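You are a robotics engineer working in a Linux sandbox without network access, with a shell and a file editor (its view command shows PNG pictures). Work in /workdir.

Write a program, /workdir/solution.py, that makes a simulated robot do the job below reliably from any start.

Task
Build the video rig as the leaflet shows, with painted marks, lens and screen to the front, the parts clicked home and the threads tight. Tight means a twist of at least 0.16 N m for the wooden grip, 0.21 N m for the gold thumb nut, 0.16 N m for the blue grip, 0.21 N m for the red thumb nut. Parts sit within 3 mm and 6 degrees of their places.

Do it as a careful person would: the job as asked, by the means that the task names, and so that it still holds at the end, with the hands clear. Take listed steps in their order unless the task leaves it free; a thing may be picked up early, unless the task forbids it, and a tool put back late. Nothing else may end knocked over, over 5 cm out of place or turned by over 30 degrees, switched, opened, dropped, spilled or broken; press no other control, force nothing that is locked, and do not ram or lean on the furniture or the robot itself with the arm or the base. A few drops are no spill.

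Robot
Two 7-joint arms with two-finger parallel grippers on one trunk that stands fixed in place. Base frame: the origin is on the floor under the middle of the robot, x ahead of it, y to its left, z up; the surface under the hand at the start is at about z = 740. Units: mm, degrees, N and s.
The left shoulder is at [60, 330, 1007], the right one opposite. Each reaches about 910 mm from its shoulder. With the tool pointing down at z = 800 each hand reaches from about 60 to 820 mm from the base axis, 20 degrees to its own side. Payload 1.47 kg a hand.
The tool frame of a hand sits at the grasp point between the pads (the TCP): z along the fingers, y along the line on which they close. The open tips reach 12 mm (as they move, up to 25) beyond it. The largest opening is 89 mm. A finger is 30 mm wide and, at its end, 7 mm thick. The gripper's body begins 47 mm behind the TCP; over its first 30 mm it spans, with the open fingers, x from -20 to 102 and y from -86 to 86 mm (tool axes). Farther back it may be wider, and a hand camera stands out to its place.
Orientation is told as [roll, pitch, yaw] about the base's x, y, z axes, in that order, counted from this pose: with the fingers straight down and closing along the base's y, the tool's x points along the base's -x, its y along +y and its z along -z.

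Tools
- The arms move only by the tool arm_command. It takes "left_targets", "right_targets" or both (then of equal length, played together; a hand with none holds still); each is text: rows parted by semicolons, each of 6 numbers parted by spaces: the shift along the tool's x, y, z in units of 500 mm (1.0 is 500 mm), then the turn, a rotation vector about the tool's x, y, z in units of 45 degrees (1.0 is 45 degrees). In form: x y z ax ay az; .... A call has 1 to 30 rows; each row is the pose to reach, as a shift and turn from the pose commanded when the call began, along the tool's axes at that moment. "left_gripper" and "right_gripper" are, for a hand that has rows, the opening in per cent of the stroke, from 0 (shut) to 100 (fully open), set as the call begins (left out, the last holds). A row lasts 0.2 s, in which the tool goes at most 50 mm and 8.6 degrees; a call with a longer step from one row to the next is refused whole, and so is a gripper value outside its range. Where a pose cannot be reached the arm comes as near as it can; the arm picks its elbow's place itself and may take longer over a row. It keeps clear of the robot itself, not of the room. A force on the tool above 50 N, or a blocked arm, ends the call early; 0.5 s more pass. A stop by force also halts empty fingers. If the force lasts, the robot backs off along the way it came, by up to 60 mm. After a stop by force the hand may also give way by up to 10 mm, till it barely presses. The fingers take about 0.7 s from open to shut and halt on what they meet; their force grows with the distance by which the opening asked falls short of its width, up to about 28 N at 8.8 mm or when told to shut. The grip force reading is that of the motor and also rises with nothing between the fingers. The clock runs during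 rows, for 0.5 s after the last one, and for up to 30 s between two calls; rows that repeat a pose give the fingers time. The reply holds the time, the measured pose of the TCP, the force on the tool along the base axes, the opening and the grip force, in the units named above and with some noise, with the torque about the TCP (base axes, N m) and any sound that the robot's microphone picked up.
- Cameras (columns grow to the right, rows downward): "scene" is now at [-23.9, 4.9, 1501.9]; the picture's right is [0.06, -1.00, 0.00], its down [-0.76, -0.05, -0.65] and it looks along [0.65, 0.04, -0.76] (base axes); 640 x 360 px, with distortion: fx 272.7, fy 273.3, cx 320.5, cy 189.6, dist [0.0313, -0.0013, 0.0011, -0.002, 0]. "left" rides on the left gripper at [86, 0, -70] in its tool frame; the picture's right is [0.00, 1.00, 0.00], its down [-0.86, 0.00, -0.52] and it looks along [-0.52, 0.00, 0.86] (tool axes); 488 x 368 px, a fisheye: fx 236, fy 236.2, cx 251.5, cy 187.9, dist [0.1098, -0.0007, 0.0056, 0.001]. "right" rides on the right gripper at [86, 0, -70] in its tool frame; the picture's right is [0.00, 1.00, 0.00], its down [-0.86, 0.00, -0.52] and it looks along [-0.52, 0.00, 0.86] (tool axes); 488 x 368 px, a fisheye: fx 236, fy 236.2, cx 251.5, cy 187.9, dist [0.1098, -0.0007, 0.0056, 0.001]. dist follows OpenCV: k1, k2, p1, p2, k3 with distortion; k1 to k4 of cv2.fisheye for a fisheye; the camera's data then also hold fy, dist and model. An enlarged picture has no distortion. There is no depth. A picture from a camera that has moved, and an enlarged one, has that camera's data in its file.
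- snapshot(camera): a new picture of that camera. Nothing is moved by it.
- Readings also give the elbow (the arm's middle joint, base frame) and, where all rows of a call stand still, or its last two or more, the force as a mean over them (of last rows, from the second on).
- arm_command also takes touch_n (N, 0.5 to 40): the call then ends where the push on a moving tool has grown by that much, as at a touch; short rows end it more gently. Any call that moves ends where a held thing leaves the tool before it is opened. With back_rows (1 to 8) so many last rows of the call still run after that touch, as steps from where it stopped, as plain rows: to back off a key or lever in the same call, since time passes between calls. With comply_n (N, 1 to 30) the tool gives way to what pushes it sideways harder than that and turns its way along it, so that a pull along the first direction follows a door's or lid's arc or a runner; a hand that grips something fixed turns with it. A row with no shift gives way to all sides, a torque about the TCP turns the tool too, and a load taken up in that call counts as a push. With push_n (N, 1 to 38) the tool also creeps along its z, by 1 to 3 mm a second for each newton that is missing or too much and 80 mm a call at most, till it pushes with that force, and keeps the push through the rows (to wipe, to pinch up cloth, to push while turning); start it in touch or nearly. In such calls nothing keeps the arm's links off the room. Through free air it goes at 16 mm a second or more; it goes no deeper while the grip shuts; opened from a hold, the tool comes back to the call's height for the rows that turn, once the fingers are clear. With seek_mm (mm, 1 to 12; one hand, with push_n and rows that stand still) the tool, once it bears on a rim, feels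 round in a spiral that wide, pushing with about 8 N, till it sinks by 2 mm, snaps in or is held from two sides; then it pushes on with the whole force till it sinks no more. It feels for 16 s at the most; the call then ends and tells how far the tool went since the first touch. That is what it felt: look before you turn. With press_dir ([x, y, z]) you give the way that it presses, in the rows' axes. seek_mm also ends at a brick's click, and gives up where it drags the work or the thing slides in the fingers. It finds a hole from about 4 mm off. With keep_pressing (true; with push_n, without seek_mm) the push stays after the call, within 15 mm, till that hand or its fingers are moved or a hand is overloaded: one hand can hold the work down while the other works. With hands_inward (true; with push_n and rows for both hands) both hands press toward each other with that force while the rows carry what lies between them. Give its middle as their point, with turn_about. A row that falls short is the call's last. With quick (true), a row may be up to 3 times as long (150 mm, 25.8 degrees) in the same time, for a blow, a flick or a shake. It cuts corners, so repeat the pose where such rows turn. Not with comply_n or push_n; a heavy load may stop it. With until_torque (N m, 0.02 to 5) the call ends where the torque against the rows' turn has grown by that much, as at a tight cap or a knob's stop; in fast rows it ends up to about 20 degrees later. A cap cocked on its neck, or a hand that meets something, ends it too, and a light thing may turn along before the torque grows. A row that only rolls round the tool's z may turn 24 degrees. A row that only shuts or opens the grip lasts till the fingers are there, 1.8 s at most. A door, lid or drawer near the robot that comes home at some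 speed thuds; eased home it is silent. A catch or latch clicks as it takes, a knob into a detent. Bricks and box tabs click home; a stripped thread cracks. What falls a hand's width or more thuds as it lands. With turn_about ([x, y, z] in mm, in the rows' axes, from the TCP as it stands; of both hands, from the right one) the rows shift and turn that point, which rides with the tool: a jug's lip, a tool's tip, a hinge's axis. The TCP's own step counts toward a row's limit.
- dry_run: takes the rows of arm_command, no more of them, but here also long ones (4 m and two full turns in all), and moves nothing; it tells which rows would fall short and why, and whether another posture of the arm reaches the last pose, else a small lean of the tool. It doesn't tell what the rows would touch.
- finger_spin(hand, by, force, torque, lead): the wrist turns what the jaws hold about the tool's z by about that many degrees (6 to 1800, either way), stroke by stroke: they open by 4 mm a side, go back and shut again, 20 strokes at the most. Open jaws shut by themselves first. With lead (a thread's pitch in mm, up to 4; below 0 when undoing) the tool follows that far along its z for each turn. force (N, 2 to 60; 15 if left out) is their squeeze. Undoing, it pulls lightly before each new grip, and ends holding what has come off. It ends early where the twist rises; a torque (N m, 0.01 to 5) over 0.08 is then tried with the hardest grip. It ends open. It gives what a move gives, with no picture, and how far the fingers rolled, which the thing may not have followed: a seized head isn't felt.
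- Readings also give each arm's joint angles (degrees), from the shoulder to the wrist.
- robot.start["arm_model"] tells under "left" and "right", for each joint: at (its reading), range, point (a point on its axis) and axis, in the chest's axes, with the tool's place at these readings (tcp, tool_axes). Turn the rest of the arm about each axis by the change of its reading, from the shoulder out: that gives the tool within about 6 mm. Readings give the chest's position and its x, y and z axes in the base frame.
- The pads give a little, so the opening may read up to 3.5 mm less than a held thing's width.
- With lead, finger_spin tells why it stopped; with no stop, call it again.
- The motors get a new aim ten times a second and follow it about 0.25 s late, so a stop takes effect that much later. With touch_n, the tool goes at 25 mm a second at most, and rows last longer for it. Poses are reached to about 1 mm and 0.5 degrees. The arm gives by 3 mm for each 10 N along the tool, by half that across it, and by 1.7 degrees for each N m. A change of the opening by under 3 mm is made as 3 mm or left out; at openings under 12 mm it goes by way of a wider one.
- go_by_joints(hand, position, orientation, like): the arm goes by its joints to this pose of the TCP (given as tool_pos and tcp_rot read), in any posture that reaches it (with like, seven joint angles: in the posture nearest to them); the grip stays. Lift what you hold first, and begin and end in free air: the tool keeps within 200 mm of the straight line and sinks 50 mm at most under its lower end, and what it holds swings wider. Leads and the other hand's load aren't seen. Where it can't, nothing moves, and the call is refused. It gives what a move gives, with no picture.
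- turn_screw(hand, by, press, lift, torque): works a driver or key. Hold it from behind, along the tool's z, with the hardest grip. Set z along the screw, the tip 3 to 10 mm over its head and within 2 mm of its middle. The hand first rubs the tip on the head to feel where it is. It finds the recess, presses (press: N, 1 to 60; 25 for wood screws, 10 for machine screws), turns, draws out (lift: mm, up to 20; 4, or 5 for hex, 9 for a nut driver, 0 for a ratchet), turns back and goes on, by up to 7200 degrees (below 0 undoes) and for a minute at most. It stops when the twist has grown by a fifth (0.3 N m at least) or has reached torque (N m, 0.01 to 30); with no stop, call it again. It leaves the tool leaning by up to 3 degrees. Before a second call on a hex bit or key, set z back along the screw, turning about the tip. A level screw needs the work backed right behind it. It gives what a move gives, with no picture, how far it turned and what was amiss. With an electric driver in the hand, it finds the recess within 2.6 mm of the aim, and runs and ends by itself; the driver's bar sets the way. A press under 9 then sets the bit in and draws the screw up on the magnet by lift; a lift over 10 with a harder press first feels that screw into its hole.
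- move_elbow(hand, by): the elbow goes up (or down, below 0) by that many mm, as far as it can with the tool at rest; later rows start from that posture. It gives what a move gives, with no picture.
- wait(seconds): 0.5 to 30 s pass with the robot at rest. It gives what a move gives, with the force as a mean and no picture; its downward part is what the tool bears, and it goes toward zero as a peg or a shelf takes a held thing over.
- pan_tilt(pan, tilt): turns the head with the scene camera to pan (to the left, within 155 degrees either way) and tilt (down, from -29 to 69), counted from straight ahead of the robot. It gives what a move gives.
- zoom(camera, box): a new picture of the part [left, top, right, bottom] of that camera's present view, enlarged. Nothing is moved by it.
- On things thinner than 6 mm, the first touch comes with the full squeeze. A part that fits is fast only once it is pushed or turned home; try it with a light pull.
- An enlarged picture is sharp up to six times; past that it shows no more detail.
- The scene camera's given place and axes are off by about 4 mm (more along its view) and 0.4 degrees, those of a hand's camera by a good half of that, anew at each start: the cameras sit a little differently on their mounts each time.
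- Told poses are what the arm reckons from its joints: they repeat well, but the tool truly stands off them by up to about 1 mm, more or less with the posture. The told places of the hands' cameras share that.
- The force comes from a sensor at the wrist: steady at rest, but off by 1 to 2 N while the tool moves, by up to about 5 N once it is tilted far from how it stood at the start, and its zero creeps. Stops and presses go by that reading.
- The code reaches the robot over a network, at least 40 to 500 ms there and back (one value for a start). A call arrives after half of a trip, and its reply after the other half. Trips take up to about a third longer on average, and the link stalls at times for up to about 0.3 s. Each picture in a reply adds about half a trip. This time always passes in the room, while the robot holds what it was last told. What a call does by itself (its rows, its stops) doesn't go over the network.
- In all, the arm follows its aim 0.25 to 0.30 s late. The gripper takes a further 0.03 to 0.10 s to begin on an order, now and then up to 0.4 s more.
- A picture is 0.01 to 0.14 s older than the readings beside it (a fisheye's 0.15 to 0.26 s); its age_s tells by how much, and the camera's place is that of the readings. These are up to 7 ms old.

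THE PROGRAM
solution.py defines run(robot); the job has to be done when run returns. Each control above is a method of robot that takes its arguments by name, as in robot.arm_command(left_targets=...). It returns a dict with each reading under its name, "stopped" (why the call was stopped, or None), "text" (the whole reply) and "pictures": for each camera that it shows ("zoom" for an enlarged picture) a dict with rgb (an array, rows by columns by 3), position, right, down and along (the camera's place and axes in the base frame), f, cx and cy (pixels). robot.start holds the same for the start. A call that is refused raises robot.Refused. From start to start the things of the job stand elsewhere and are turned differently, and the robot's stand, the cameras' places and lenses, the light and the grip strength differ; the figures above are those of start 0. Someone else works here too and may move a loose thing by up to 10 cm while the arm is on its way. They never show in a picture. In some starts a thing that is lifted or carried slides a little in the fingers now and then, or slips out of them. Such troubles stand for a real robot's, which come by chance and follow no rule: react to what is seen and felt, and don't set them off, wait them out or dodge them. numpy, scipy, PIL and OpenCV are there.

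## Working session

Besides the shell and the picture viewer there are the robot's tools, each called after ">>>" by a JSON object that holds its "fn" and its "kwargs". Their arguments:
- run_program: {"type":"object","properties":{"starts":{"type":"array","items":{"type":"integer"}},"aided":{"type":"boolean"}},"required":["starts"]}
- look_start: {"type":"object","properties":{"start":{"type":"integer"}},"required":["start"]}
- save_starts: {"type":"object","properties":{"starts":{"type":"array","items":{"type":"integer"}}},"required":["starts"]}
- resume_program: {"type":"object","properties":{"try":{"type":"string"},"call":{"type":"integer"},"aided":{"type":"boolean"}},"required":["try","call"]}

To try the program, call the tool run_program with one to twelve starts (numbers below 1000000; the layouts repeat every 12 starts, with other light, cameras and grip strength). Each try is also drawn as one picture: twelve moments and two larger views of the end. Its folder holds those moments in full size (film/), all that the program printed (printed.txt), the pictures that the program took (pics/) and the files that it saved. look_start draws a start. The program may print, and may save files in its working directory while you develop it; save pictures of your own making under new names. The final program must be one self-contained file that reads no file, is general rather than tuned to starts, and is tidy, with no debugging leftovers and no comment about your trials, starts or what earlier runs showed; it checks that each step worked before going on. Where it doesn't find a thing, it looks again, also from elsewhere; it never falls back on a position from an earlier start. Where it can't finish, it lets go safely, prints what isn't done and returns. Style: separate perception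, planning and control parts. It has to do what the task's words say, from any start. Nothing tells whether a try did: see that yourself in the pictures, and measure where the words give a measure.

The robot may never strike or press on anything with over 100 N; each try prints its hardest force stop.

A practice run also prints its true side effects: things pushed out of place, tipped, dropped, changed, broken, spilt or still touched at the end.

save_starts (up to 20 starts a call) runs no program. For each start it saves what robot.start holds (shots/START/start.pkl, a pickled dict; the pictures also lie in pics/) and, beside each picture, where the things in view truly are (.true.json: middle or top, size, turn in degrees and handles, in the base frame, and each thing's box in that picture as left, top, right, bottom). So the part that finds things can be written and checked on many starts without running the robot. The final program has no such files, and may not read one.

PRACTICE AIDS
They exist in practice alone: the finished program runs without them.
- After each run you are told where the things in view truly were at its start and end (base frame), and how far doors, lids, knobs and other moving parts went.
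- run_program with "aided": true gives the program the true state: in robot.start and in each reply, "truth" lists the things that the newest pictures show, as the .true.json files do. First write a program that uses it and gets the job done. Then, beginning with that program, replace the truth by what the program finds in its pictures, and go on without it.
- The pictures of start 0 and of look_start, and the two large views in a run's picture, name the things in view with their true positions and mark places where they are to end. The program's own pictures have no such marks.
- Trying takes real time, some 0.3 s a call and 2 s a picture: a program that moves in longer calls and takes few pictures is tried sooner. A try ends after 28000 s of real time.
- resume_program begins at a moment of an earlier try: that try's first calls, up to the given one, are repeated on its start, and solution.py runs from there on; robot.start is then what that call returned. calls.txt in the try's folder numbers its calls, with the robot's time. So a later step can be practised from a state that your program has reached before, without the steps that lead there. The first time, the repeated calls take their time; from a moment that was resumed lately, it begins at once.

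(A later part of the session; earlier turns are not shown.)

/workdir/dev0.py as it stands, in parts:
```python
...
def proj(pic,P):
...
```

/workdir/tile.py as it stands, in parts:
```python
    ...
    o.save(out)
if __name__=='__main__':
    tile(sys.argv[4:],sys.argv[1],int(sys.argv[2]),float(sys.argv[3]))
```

>>> {"fn": "run_program", "kwargs": {"starts": [0,1,2,3,4,5,6,7,8,9,10,11], "aided": true}}

```text
start 0: the program ran to its end; ended at 19 s after 16 calls; force stops 0; side effects: none; picture: runs/005_start0/film.png
truly, at the start (base frame, mm): rig base plate middle [695.0, 30.0, 760.0], turned -90.0 degrees; yellow filter middle [780.0, 380.0, 794.0], turned -90.0 degrees; purple filter middle [780.0, 270.0, 794.0], turned -90.0 degrees; lens hood middle [486.0, 397.0, 786.0], turned 67.0 degrees; top bar middle [525.0, 30.0, 759.0], turned -90.0 degrees; white diffuser middle [780.0, -345.0, 779.0], turned -90.0 degrees; release plate middle [600.0, 200.0, 758.0], turned -90.0 degrees; white camera middle [670.0, 255.0, 791.0], turned -90.0 degrees; orange battery middle [601.0, 404.0, 755.0], turned 99.0 degrees; memory card middle [540.0, 280.0, 764.0], turned -90.0 degrees; bubble level middle [404.0, 264.0, 751.0], turned 101.0 degrees; filter holder middle [717.0, 389.0, 774.0], turned -86.0 degrees; wooden grip middle [780.0, -140.0, 821.0], turned -90.0 degrees; gold thumb nut middle [634.0, -222.0, 755.0], turned 169.0 degrees; blue grip middle [705.0, -140.0, 821.0], turned -90.0 degrees; red thumb nut middle [421.0, -131.0, 747.0], turned -100.0 degrees
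truly, at the end (base frame, mm): rig base plate middle [695.0, 30.0, 760.0], turned -90.0 degrees; yellow filter middle [780.0, 380.0, 794.0], turned -90.0 degrees; purple filter middle [780.0, 270.0, 794.0], turned -90.0 degrees; lens hood middle [486.0, 397.0, 786.0], turned 67.0 degrees; top bar middle [525.0, 30.0, 759.0], turned -90.0 degrees; white diffuser middle [780.0, -345.0, 779.0], turned -90.0 degrees; release plate middle [600.0, 200.0, 758.0], turned -90.0 degrees; white camera middle [670.0, 255.0, 791.0], turned -90.0 degrees; orange battery middle [601.0, 404.0, 755.0], turned 99.0 degrees; memory card middle [540.0, 280.0, 764.0], turned -90.0 degrees; bubble level middle [404.0, 264.0, 751.0], turned 101.0 degrees; filter holder middle [717.0, 389.0, 774.0], turned -86.0 degrees; wooden grip middle [780.0, -140.0, 821.0], turned -90.0 degrees; gold thumb nut middle [634.0, -222.0, 755.0], turned 169.0 degrees; blue grip middle [705.0, -140.0, 821.0], turned -90.0 degrees; red thumb nut middle [421.0, -131.0, 747.0], turned -100.0 degrees

start 1: the program ran to its end; ended at 21 s after 16 calls; force stops 0; side effects: none; picture: runs/005_start1/film.png
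truly, at the start (base frame, mm): rig base plate middle [695.0, 30.0, 760.0], turned -90.0 degrees; yellow filter middle [780.0, 380.0, 794.0], turned -90.0 degrees; purple filter middle [780.0, 270.0, 794.0], turned -90.0 degrees; lens hood middle [469.0, 364.0, 774.0], turned 67.0 degrees; top bar middle [501.0, 25.0, 759.0], turned 81.0 degrees; white diffuser middle [780.0, -345.0, 779.0], turned -90.0 degrees; release plate middle [600.0, 200.0, 758.0], turned -90.0 degrees; white camera middle [696.0, 268.0, 791.0], turned -90.0 degrees; orange battery middle [508.0, 329.0, 755.0], turned -174.0 degrees; memory card middle [540.0, 280.0, 764.0], turned -90.0 degrees; bubble level middle [597.0, 297.0, 759.0], turned -39.0 degrees; filter holder middle [646.0, 395.0, 774.0], turned -77.0 degrees; wooden grip middle [734.0, -169.0, 763.0], turned 93.0 degrees; gold thumb nut middle [633.0, -221.0, 755.0], turned 176.0 degrees; blue grip middle [708.0, -111.0, 763.0], turned 95.0 degrees; red thumb nut middle [489.0, -258.0, 752.0], turned -10.0 degrees
truly, at the end (base frame, mm): rig base plate middle [695.0, 30.0, 760.0], turned -90.0 degrees; yellow filter middle [780.0, 380.0, 794.0], turned -90.0 degrees; purple filter middle [780.0, 270.0, 794.0], turned -90.0 degrees; lens hood middle [469.0, 364.0, 774.0], turned 67.0 degrees; top bar middle [501.0, 25.0, 759.0], turned 81.0 degrees; white diffuser middle [780.0, -345.0, 779.0], turned -90.0 degrees; release plate middle [600.0, 200.0, 758.0], turned -90.0 degrees; white camera middle [696.0, 268.0, 791.0], turned -90.0 degrees; orange battery middle [508.0, 329.0, 755.0], turned -174.0 degrees; memory card middle [540.0, 280.0, 764.0], turned -90.0 degrees; bubble level middle [597.0, 297.0, 759.0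], turned -39.0 degrees; filter holder middle [646.0, 395.0, 774.0], turned -77.0 degrees; wooden grip middle [734.0, -169.0, 763.0], turned 93.0 degrees; gold thumb nut middle [633.0, -221.0, 755.0], turned 176.0 degrees; blue grip middle [708.0, -111.0, 763.0], turned 95.0 degrees; red thumb nut middle [489.0, -258.0, 752.0], turned -10.0 degrees

start 2: the program ran to its end; ended at 14 s after 16 calls; force stops 0; side effects: none; picture: runs/005_start2/film.png
truly, at the start (base frame, mm): rig base plate middle [695.0, 30.0, 760.0], turned -90.0 degrees; yellow filter middle [780.0, 380.0, 794.0], turned -90.0 degrees; purple filter middle [780.0, 270.0, 794.0], turned -90.0 degrees; lens hood middle [532.0, 395.0, 791.0], turned -90.0 degrees; top bar middle [410.0, 44.0, 751.0], turned 86.0 degrees; white diffuser middle [780.0, -345.0, 779.0], turned -90.0 degrees; release plate middle [733.0, 358.0, 758.0], turned 66.0 degrees; white camera middle [632.0, 259.0, 791.0], turned 167.0 degrees; orange battery middle [387.0, 413.0, 747.0], turned 102.0 degrees; memory card middle [540.0, 280.0, 764.0], turned -90.0 degrees; bubble level middle [618.0, 406.0, 759.0], turned -96.0 degrees; filter holder middle [698.0, 458.0, 773.0], turned 4.0 degrees; wooden grip middle [746.0, -133.0, 821.0], turned 52.0 degrees; gold thumb nut middle [640.0, -262.0, 755.0], turned 29.0 degrees; blue grip middle [694.0, -120.0, 763.0], turned 111.0 degrees; red thumb nut middle [603.0, -150.0, 755.0], turned -70.0 degrees
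truly, at the end (base frame, mm): rig base plate middle [695.0, 30.0, 760.0], turned -90.0 degrees; yellow filter middle [780.0, 380.0, 794.0], turned -90.0 degrees; purple filter middle [780.0, 270.0, 794.0], turned -90.0 degrees; lens hood middle [532.0, 395.0, 791.0], turned -90.0 degrees; top bar middle [410.0, 44.0, 751.0], turned 86.0 degrees; white diffuser middle [780.0, -345.0, 779.0], turned -90.0 degrees; release plate middle [733.0, 358.0, 758.0], turned 66.0 degrees; white camera middle [632.0, 259.0, 791.0], turned 167.0 degrees; orange battery middle [387.0, 413.0, 747.0], turned 102.0 degrees; memory card middle [540.0, 280.0, 764.0], turned -90.0 degrees; bubble level middle [618.0, 406.0, 759.0], turned -96.0 degrees; filter holder middle [698.0, 458.0, 773.0], turned 4.0 degrees; wooden grip middle [746.0, -133.0, 821.0], turned 52.0 degrees; gold thumb nut middle [640.0, -262.0, 755.0], turned 29.0 degrees; blue grip middle [694.0, -120.0, 763.0], turned 111.0 degrees; red thumb nut middle [603.0, -150.0, 755.0], turned -70.0 degrees

start 3: the program ran to its end; ended at 13 s after 16 calls; force stops 0; side effects: none; picture: runs/005_start3/film.png
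truly, at the start (base frame, mm): rig base plate middle [695.0, 80.0, 760.0], turned -90.0 degrees; yellow filter middle [780.0, 430.0, 794.0], turned -90.0 degrees; purple filter middle [780.0, 320.0, 794.0], turned -90.0 degrees; lens hood middle [602.0, 467.0, 788.0], turned 114.0 degrees; top bar middle [464.0, 128.0, 756.0], turned 98.0 degrees; white diffuser middle [780.0, -295.0, 779.0], turned -90.0 degrees; release plate middle [600.0, 250.0, 758.0], turned -90.0 degrees; white camera middle [670.0, 305.0, 791.0], turned -90.0 degrees; orange battery middle [567.0, 378.0, 755.0], turned 6.0 degrees; memory card middle [540.0, 330.0, 764.0], turned -90.0 degrees; bubble level middle [395.0, 341.0, 751.0], turned -158.0 degrees; filter holder middle [690.0, 445.0, 787.0], turned -90.0 degrees; wooden grip middle [780.0, -90.0, 821.0], turned -90.0 degrees; gold thumb nut middle [635.0, -85.0, 755.0], turned -90.0 degrees; blue grip middle [705.0, -90.0, 821.0], turned -90.0 degrees; red thumb nut middle [521.0, -133.0, 755.0], turned 23.0 degrees
truly, at the end (base frame, mm): rig base plate middle [695.0, 80.0, 760.0], turned -90.0 degrees; yellow filter middle [780.0, 430.0, 794.0], turned -90.0 degrees; purple filter middle [780.0, 320.0, 794.0], turned -90.0 degrees; lens hood middle [602.0, 467.0, 788.0], turned 114.0 degrees; top bar middle [464.0, 128.0, 756.0], turned 98.0 degrees; white diffuser middle [780.0, -295.0, 779.0], turned -90.0 degrees; release plate middle [600.0, 250.0, 758.0], turned -90.0 degrees; white camera middle [670.0, 305.0, 791.0], turned -90.0 degrees; orange battery middle [567.0, 378.0, 755.0], turned 6.0 degrees; memory card middle [540.0, 330.0, 764.0], turned -90.0 degrees; bubble level middle [395.0, 341.0, 751.0],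 turned -158.0 degrees; filter holder middle [690.0, 445.0, 787.0], turned -90.0 degrees; wooden grip middle [780.0, -90.0, 821.0], turned -90.0 degrees; gold thumb nut middle [635.0, -85.0, 755.0], turned -90.0 degrees; blue grip middle [705.0, -90.0, 821.0], turned -90.0 degrees; red thumb nut middle [521.0, -133.0, 755.0], turned 23.0 degrees

start 4: the program ran to its end; ended at 18 s after 16 calls; force stops 0; side effects: none; picture: runs/005_start4/film.png
truly, at the start (base frame, mm): rig base plate middle [695.0, -20.0, 760.0], turned -90.0 degrees; yellow filter middle [780.0, 330.0, 794.0], turned -90.0 degrees; purple filter middle [780.0, 220.0, 794.0], turned -90.0 degrees; lens hood middle [353.0, 284.0, 760.0], turned -28.0 degrees; top bar middle [525.0, -20.0, 759.0], turned -90.0 degrees; white diffuser middle [780.0, -395.0, 779.0], turned -90.0 degrees; release plate middle [600.0, 150.0, 758.0], turned -90.0 degrees; white camera middle [670.0, 205.0, 791.0], turned -90.0 degrees; orange battery middle [390.0, 215.0, 747.0], turned -133.0 degrees; memory card middle [540.0, 230.0, 764.0], turned -90.0 degrees; bubble level middle [626.0, 333.0, 759.0], turned 46.0 degrees; filter holder middle [719.0, 319.0, 774.0], turned -112.0 degrees; wooden grip middle [692.0, -233.0, 763.0], turned -160.0 degrees; gold thumb nut middle [629.0, -447.0, 752.0], turned -39.0 degrees; blue grip middle [764.0, -206.0, 763.0], turned 75.0 degrees; red thumb nut middle [502.0, -266.0, 755.0], turned -112.0 degrees
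truly, at the end (base frame, mm): rig base plate middle [695.0, -20.0, 760.0], turned -90.0 degrees; yellow filter middle [780.0, 330.0, 794.0], turned -90.0 degrees; purple filter middle [780.0, 220.0, 794.0], turned -90.0 degrees; lens hood middle [353.0, 284.0, 760.0], turned -28.0 degrees; top bar middle [525.0, -20.0, 759.0], turned -90.0 degrees; white diffuser middle [780.0, -395.0, 779.0], turned -90.0 degrees; release plate middle [600.0, 150.0, 758.0], turned -90.0 degrees; white camera middle [670.0, 205.0, 791.0], turned -90.0 degrees; orange battery middle [390.0, 215.0, 747.0], turned -133.0 degrees; memory card middle [540.0, 230.0, 764.0], turned -90.0 degrees; bubble level middle [626.0, 333.0, 759.0], turned 46.0 degrees; filter holder middle [719.0, 319.0, 774.0], turned -112.0 degrees; wooden grip middle [692.0, -233.0, 763.0], turned -160.0 degrees; gold thumb nut middle [629.0, -447.0, 752.0], turned -39.0 degrees; blue grip middle [764.0, -206.0, 763.0], turned 75.0 degrees; red thumb nut middle [502.0, -266.0, 755.0], turned -112.0 degrees

start 5: the program ran to its end; ended at 14 s after 16 calls; force stops 0; side effects: none; picture: runs/005_start5/film.png
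truly, at the start (base frame, mm): rig base plate middle [695.0, 30.0, 760.0], turned -90.0 degrees; yellow filter middle [780.0, 380.0, 794.0], turned -90.0 degrees; purple filter middle [780.0, 270.0, 794.0], turned -90.0 degrees; lens hood middle [505.0, 399.0, 785.0], turned 90.0 degrees; top bar middle [525.0, 30.0, 759.0], turned -90.0 degrees; white diffuser middle [780.0, -345.0, 779.0], turned -90.0 degrees; release plate middle [600.0, 200.0, 758.0], turned -90.0 degrees; white camera middle [670.0, 255.0, 791.0], turned -90.0 degrees; orange battery middle [581.0, 318.0, 755.0], turned -120.0 degrees; memory card middle [540.0, 280.0, 764.0], turned -90.0 degrees; bubble level middle [450.0, 386.0, 751.0], turned -38.0 degrees; filter holder middle [694.0, 374.0, 774.0], turned 48.0 degrees; wooden grip middle [780.0, -140.0, 821.0], turned -90.0 degrees; gold thumb nut middle [644.0, -231.0, 755.0], turned -167.0 degrees; blue grip middle [705.0, -140.0, 821.0], turned -90.0 degrees; red thumb nut middle [507.0, -230.0, 755.0], turned -83.0 degrees
truly, at the end (base frame, mm): rig base plate middle [695.0, 30.0, 760.0], turned -90.0 degrees; yellow filter middle [780.0, 380.0, 794.0], turned -90.0 degrees; purple filter middle [780.0, 270.0, 794.0], turned -90.0 degrees; lens hood middle [505.0, 399.0, 785.0], turned 90.0 degrees; top bar middle [525.0, 30.0, 759.0], turned -90.0 degrees; white diffuser middle [780.0, -345.0, 779.0], turned -90.0 degrees; release plate middle [600.0, 200.0, 758.0], turned -90.0 degrees; white camera middle [670.0, 255.0, 791.0], turned -90.0 degrees; orange battery middle [581.0, 318.0, 755.0], turned -120.0 degrees; memory card middle [540.0, 280.0, 764.0], turned -90.0 degrees; bubble level middle [450.0, 386.0, 751.0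], turned -38.0 degrees; filter holder middle [694.0, 374.0, 774.0], turned 48.0 degrees; wooden grip middle [780.0, -140.0, 821.0], turned -90.0 degrees; gold thumb nut middle [644.0, -231.0, 755.0], turned -167.0 degrees; blue grip middle [705.0, -140.0, 821.0], turned -90.0 degrees; red thumb nut middle [507.0, -230.0, 755.0], turned -83.0 degrees

start 6: the program ran to its end; ended at 15 s after 16 calls; force stops 0; side effects: none; picture: runs/005_start6/film.png
truly, at the start (base frame, mm): rig base plate middle [695.0, 30.0, 760.0], turned -90.0 degrees; yellow filter middle [780.0, 380.0, 794.0], turned -90.0 degrees; purple filter middle [780.0, 270.0, 794.0], turned -90.0 degrees; lens hood middle [362.0, 296.0, 760.0], turned -63.0 degrees; top bar middle [435.0, 91.0, 756.0], turned 66.0 degrees; white diffuser middle [780.0, -345.0, 779.0], turned -90.0 degrees; release plate middle [600.0, 200.0, 758.0], turned -90.0 degrees; white camera middle [670.0, 255.0, 791.0], turned -90.0 degrees; orange battery middle [628.0, 422.0, 755.0], turned -63.0 degrees; memory card middle [540.0, 280.0, 764.0], turned -90.0 degrees; bubble level middle [601.0, 327.0, 759.0], turned -106.0 degrees; filter holder middle [698.0, 417.0, 774.0], turned 13.0 degrees; wooden grip middle [780.0, -140.0, 821.0], turned -90.0 degrees; gold thumb nut middle [635.0, -135.0, 755.0], turned -90.0 degrees; blue grip middle [705.0, -140.0, 821.0], turned -90.0 degrees; red thumb nut middle [502.0, -210.0, 755.0], turned 146.0 degrees
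truly, at the end (base frame, mm): rig base plate middle [695.0, 30.0, 760.0], turned -90.0 degrees; yellow filter middle [780.0, 380.0, 794.0], turned -90.0 degrees; purple filter middle [780.0, 270.0, 794.0], turned -90.0 degrees; lens hood middle [362.0, 296.0, 760.0], turned -63.0 degrees; top bar middle [435.0, 91.0, 756.0], turned 66.0 degrees; white diffuser middle [780.0, -345.0, 779.0], turned -90.0 degrees; release plate middle [600.0, 200.0, 758.0], turned -90.0 degrees; white camera middle [670.0, 255.0, 791.0], turned -90.0 degrees; orange battery middle [628.0, 422.0, 755.0], turned -63.0 degrees; memory card middle [540.0, 280.0, 764.0], turned -90.0 degrees; bubble level middle [601.0, 327.0, 759.0], turned -106.0 degrees; filter holder middle [698.0, 417.0, 774.0], turned 13.0 degrees; wooden grip middle [780.0, -140.0, 821.0], turned -90.0 degrees; gold thumb nut middle [635.0, -135.0, 755.0], turned -90.0 degrees; blue grip middle [705.0, -140.0, 821.0], turned -90.0 degrees; red thumb nut middle [502.0, -210.0, 755.0], turned 146.0 degrees

start 7: the program ran to its end; ended at 20 s after 16 calls; force stops 0; side effects: none; picture: runs/005_start7/film.png
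truly, at the start (base frame, mm): rig base plate middle [695.0, 30.0, 760.0], turned -90.0 degrees; yellow filter middle [780.0, 380.0, 794.0], turned -90.0 degrees; purple filter middle [780.0, 270.0, 794.0], turned -90.0 degrees; lens hood middle [438.0, 340.0, 760.0], turned 74.0 degrees; top bar middle [490.0, 92.0, 758.0], turned 93.0 degrees; white diffuser middle [780.0, -345.0, 779.0], turned -90.0 degrees; release plate middle [600.0, 200.0, 758.0], turned -90.0 degrees; white camera middle [670.0, 255.0, 791.0], turned -90.0 degrees; orange battery middle [581.0, 315.0, 755.0], turned 66.0 degrees; memory card middle [540.0, 280.0, 764.0], turned -90.0 degrees; bubble level middle [427.0, 281.0, 751.0], turned -28.0 degrees; filter holder middle [683.0, 363.0, 774.0], turned -88.0 degrees; wooden grip middle [797.0, -155.0, 763.0], turned -36.0 degrees; gold thumb nut middle [635.0, -135.0, 755.0], turned -90.0 degrees; blue grip middle [723.0, -148.0, 763.0], turned 126.0 degrees; red thumb nut middle [575.0, -135.0, 755.0], turned -90.0 degrees
truly, at the end (base frame, mm): rig base plate middle [695.0, 30.0, 760.0], turned -90.0 degrees; yellow filter middle [780.0, 380.0, 794.0], turned -90.0 degrees; purple filter middle [780.0, 270.0, 794.0], turned -90.0 degrees; lens hood middle [438.0, 340.0, 760.0], turned 74.0 degrees; top bar middle [490.0, 92.0, 758.0], turned 93.0 degrees; white diffuser middle [780.0, -345.0, 779.0], turned -90.0 degrees; release plate middle [600.0, 200.0, 758.0], turned -90.0 degrees; white camera middle [670.0, 255.0, 791.0], turned -90.0 degrees; orange battery middle [581.0, 315.0, 755.0], turned 66.0 degrees; memory card middle [540.0, 280.0, 764.0], turned -90.0 degrees; bubble level middle [427.0, 281.0, 751.0],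 turned -28.0 degrees; filter holder middle [683.0, 363.0, 774.0], turned -88.0 degrees; wooden grip middle [797.0, -155.0, 763.0], turned -36.0 degrees; gold thumb nut middle [635.0, -135.0, 755.0], turned -90.0 degrees; blue grip middle [723.0, -148.0, 763.0], turned 126.0 degrees; red thumb nut middle [575.0, -135.0, 755.0], turned -90.0 degrees

start 8: the program ran to its end; ended at 13 s after 16 calls; force stops 0; side effects: none; picture: runs/005_start8/film.png
truly, at the start (base frame, mm): rig base plate middle [695.0, 30.0, 760.0], turned -90.0 degrees; yellow filter middle [780.0, 380.0, 794.0], turned -90.0 degrees; purple filter middle [780.0, 270.0, 794.0], turned -90.0 degrees; lens hood middle [600.0, 404.0, 788.0], turned -114.0 degrees; top bar middle [472.0, 66.0, 758.0], turned -70.0 degrees; white diffuser middle [780.0, -345.0, 779.0], turned -90.0 degrees; release plate middle [600.0, 200.0, 758.0], turned -90.0 degrees; white camera middle [715.0, 252.0, 791.0], turned -90.0 degrees; orange battery middle [486.0, 425.0, 753.0], turned 106.0 degrees; memory card middle [540.0, 280.0, 764.0], turned -90.0 degrees; bubble level middle [426.0, 352.0, 751.0], turned 108.0 degrees; filter holder middle [677.0, 451.0, 772.0], turned -81.0 degrees; wooden grip middle [710.0, -191.0, 763.0], turned -101.0 degrees; gold thumb nut middle [646.0, -399.0, 749.0], turned 126.0 degrees; blue grip middle [767.0, -160.0, 763.0], turned -123.0 degrees; red thumb nut middle [549.0, -337.0, 755.0], turned 77.0 degrees
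truly, at the end (base frame, mm): rig base plate middle [695.0, 30.0, 760.0], turned -90.0 degrees; yellow filter middle [780.0, 380.0, 794.0], turned -90.0 degrees; purple filter middle [780.0, 270.0, 794.0], turned -90.0 degrees; lens hood middle [600.0, 404.0, 788.0], turned -114.0 degrees; top bar middle [472.0, 66.0, 758.0], turned -70.0 degrees; white diffuser middle [780.0, -345.0, 779.0], turned -90.0 degrees; release plate middle [600.0, 200.0, 758.0], turned -90.0 degrees; white camera middle [715.0, 252.0, 791.0], turned -90.0 degrees; orange battery middle [486.0, 425.0, 753.0], turned 106.0 degrees; memory card middle [540.0, 280.0, 764.0], turned -90.0 degrees; bubble level middle [426.0, 352.0, 751.0], turned 108.0 degrees; filter holder middle [677.0, 451.0, 772.0], turned -81.0 degrees; wooden grip middle [710.0, -191.0, 763.0], turned -101.0 degrees; gold thumb nut middle [646.0, -399.0, 749.0], turned 126.0 degrees; blue grip middle [767.0, -160.0, 763.0], turned -123.0 degrees; red thumb nut middle [549.0, -337.0, 755.0], turned 77.0 degrees

start 9: the program ran to its end; ended at 16 s after 16 calls; force stops 0; side effects: none; picture: runs/005_start9/film.png
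truly, at the start (base frame, mm): rig base plate middle [690.0, 118.0, 760.0], turned -90.0 degrees; yellow filter middle [774.0, 468.0, 794.0], turned -90.0 degrees; purple filter middle [775.0, 358.0, 794.0], turned -90.0 degrees; lens hood middle [482.0, 388.0, 784.0], turned 77.0 degrees; top bar middle [438.0, 134.0, 757.0], turned -57.0 degrees; white diffuser middle [775.0, -257.0, 779.0], turned -90.0 degrees; release plate middle [595.0, 288.0, 758.0], turned -90.0 degrees; white camera middle [691.0, 354.0, 791.0], turned -74.0 degrees; orange battery middle [522.0, 488.0, 770.0], turned -82.0 degrees; memory card middle [535.0, 368.0, 764.0], turned -90.0 degrees; bubble level middle [364.0, 454.0, 751.0], turned -144.0 degrees; filter holder middle [658.0, 491.0, 774.0], turned 178.0 degrees; wooden grip middle [775.0, -52.0, 821.0], turned -90.0 degrees; gold thumb nut middle [630.0, -47.0, 755.0], turned -90.0 degrees; blue grip middle [682.0, -52.0, 821.0], turned -178.0 degrees; red thumb nut middle [604.0, -121.0, 755.0], turned 84.0 degrees
truly, at the end (base frame, mm): rig base plate middle [690.0, 118.0, 760.0], turned -90.0 degrees; yellow filter middle [774.0, 468.0, 794.0], turned -90.0 degrees; purple filter middle [775.0, 358.0, 794.0], turned -90.0 degrees; lens hood middle [482.0, 388.0, 784.0], turned 77.0 degrees; top bar middle [438.0, 134.0, 757.0], turned -57.0 degrees; white diffuser middle [775.0, -257.0, 779.0], turned -90.0 degrees; release plate middle [595.0, 288.0, 758.0], turned -90.0 degrees; white camera middle [691.0, 354.0, 791.0], turned -74.0 degrees; orange battery middle [522.0, 488.0, 770.0], turned -82.0 degrees; memory card middle [535.0, 368.0, 764.0], turned -90.0 degrees; bubble level middle [364.0, 454.0, 751.0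], turned -144.0 degrees; filter holder middle [658.0, 491.0, 774.0], turned 178.0 degrees; wooden grip middle [775.0, -52.0, 821.0], turned -90.0 degrees; gold thumb nut middle [630.0, -47.0, 755.0], turned -90.0 degrees; blue grip middle [682.0, -52.0, 821.0], turned -178.0 degrees; red thumb nut middle [604.0, -121.0, 755.0], turned 84.0 degrees

start 10: the program ran to its end; ended at 16 s after 16 calls; force stops 0; side effects: none; picture: runs/005_start10/film.png
truly, at the start (base frame, mm): rig base plate middle [695.0, 30.0, 760.0], turned -90.0 degrees; yellow filter middle [780.0, 380.0, 794.0], turned -90.0 degrees; purple filter middle [780.0, 270.0, 794.0], turned -90.0 degrees; lens hood middle [607.0, 419.0, 788.0], turned -91.0 degrees; top bar middle [426.0, 115.0, 751.0], turned 103.0 degrees; white diffuser middle [780.0, -345.0, 779.0], turned -90.0 degrees; release plate middle [600.0, 200.0, 758.0], turned -90.0 degrees; white camera middle [670.0, 255.0, 791.0], turned -90.0 degrees; orange battery middle [582.0, 302.0, 755.0], turned -104.0 degrees; memory card middle [540.0, 280.0, 764.0], turned -90.0 degrees; bubble level middle [370.0, 382.0, 751.0], turned 39.0 degrees; filter holder middle [715.0, 425.0, 774.0], turned 120.0 degrees; wooden grip middle [780.0, -140.0, 821.0], turned -90.0 degrees; gold thumb nut middle [635.0, -135.0, 755.0], turned -90.0 degrees; blue grip middle [705.0, -140.0, 821.0], turned -90.0 degrees; red thumb nut middle [589.0, -162.0, 755.0], turned -159.0 degrees
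truly, at the end (base frame, mm): rig base plate middle [695.0, 30.0, 760.0], turned -90.0 degrees; yellow filter middle [780.0, 380.0, 794.0], turned -90.0 degrees; purple filter middle [780.0, 270.0, 794.0], turned -90.0 degrees; lens hood middle [607.0, 419.0, 788.0], turned -91.0 degrees; top bar middle [426.0, 115.0, 751.0], turned 103.0 degrees; white diffuser middle [780.0, -345.0, 779.0], turned -90.0 degrees; release plate middle [600.0, 200.0, 758.0], turned -90.0 degrees; white camera middle [670.0, 255.0, 791.0], turned -90.0 degrees; orange battery middle [582.0, 302.0, 755.0], turned -104.0 degrees; memory card middle [540.0, 280.0, 764.0], turned -90.0 degrees; bubble level middle [370.0, 382.0, 751.0], turned 39.0 degrees; filter holder middle [715.0, 425.0, 774.0], turned 120.0 degrees; wooden grip middle [780.0, -140.0, 821.0], turned -90.0 degrees; gold thumb nut middle [635.0, -135.0, 755.0], turned -90.0 degrees; blue grip middle [705.0, -140.0, 821.0], turned -90.0 degrees; red thumb nut middle [589.0, -162.0, 755.0], turned -159.0 degrees

start 11: the program ran to its end; ended at 19 s after 16 calls; force stops 0; side effects: none; picture: runs/005_start11/film.png
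truly, at the start (base frame, mm): rig base plate middle [695.0, 30.0, 760.0], turned -90.0 degrees; yellow filter middle [780.0, 380.0, 794.0], turned -90.0 degrees; purple filter middle [780.0, 270.0, 794.0], turned -90.0 degrees; lens hood middle [482.0, 367.0, 786.0], turned 151.0 degrees; top bar middle [525.0, 30.0, 759.0], turned -90.0 degrees; white diffuser middle [780.0, -345.0, 779.0], turned -90.0 degrees; release plate middle [600.0, 200.0, 758.0], turned -90.0 degrees; white camera middle [670.0, 255.0, 791.0], turned -90.0 degrees; orange battery middle [573.0, 310.0, 755.0], turned 37.0 degrees; memory card middle [540.0, 280.0, 764.0], turned -90.0 degrees; bubble level middle [600.0, 408.0, 759.0], turned -134.0 degrees; filter holder middle [696.0, 436.0, 774.0], turned 110.0 degrees; wooden grip middle [780.0, -140.0, 821.0], turned -90.0 degrees; gold thumb nut middle [635.0, -135.0, 755.0], turned -90.0 degrees; blue grip middle [694.0, -165.0, 763.0], turned 94.0 degrees; red thumb nut middle [514.0, -248.0, 755.0], turned -158.0 degrees
truly, at the end (base frame, mm): rig base plate middle [695.0, 30.0, 760.0], turned -90.0 degrees; yellow filter middle [780.0, 380.0, 794.0], turned -90.0 degrees; purple filter middle [780.0, 270.0, 794.0], turned -90.0 degrees; lens hood middle [482.0, 367.0, 786.0], turned 151.0 degrees; top bar middle [525.0, 30.0, 759.0], turned -90.0 degrees; white diffuser middle [780.0, -345.0, 779.0], turned -90.0 degrees; release plate middle [600.0, 200.0, 758.0], turned -90.0 degrees; white camera middle [670.0, 255.0, 791.0], turned -90.0 degrees; orange battery middle [573.0, 310.0, 755.0], turned 37.0 degrees; memory card middle [540.0, 280.0, 764.0], turned -90.0 degrees; bubble level middle [600.0, 408.0, 759.0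], turned -134.0 degrees; filter holder middle [696.0, 436.0, 774.0], turned 110.0 degrees; wooden grip middle [780.0, -140.0, 821.0], turned -90.0 degrees; gold thumb nut middle [635.0, -135.0, 755.0], turned -90.0 degrees; blue grip middle [694.0, -165.0, 763.0], turned 94.0 degrees; red thumb nut middle [514.0, -248.0, 755.0], turned -158.0 degrees
```

```bash
cd /workdir; cat > mosaic.py <<'E'
import pickle,numpy as np,cv2,sys
from dev0 import proj
def rect(pics,y0,z=755,sc=1.0):
    xs=np.arange(960,300,-1/sc);ys=np.arange(y0+520,y0-560,-1/sc)
    X,Y=np.meshgrid(xs,ys,indexing='ij');P=np.c_[X.ravel(),Y.ravel(),np.full(X.size,z)]
    out=np.zeros(X.shape+(3,),np.uint8)
    for p in sorted(pics,key=lambda p:p['f']):
        u=proj(p,P).astype(np.float32).reshape(X.shape+(2,));h,w=p['rgb'].shape[:2]
        ok=(u[...,0]>1)&(u[...,0]<w-2)&(u[...,1]>1)&(u[...,1]<h-2)
        out[ok]=cv2.remap(p['rgb'],u[...,0],u[...,1],cv2.INTER_LINEAR)[ok]
    return out
if __name__=='__main__':
  ims=[]
  for s in range(12):
    d=pickle.load(open(f'runs/005_start{s}/survey.pkl','rb'))
    y0=[t for t in d['truth'] if t['name']=='rig base plate'][0]['centre'][1]
    im=rect(d['pics'],y0,sc=0.85); im=(255*(im/255.)**0.7).astype(np.uint8)
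    cv2.putText(im,str(s),(10,30),0,1,(255,255,0),2); ims.append(im)
  for k in range(2):
    cv2.imwrite(f'v/m{k}.png',np.vstack([np.hstack(ims[6*k+2*i:6*k+2*i+2]) for i in range(3)])[...,::-1])
E
python3 mosaic.py
```

```text
(no output)
```

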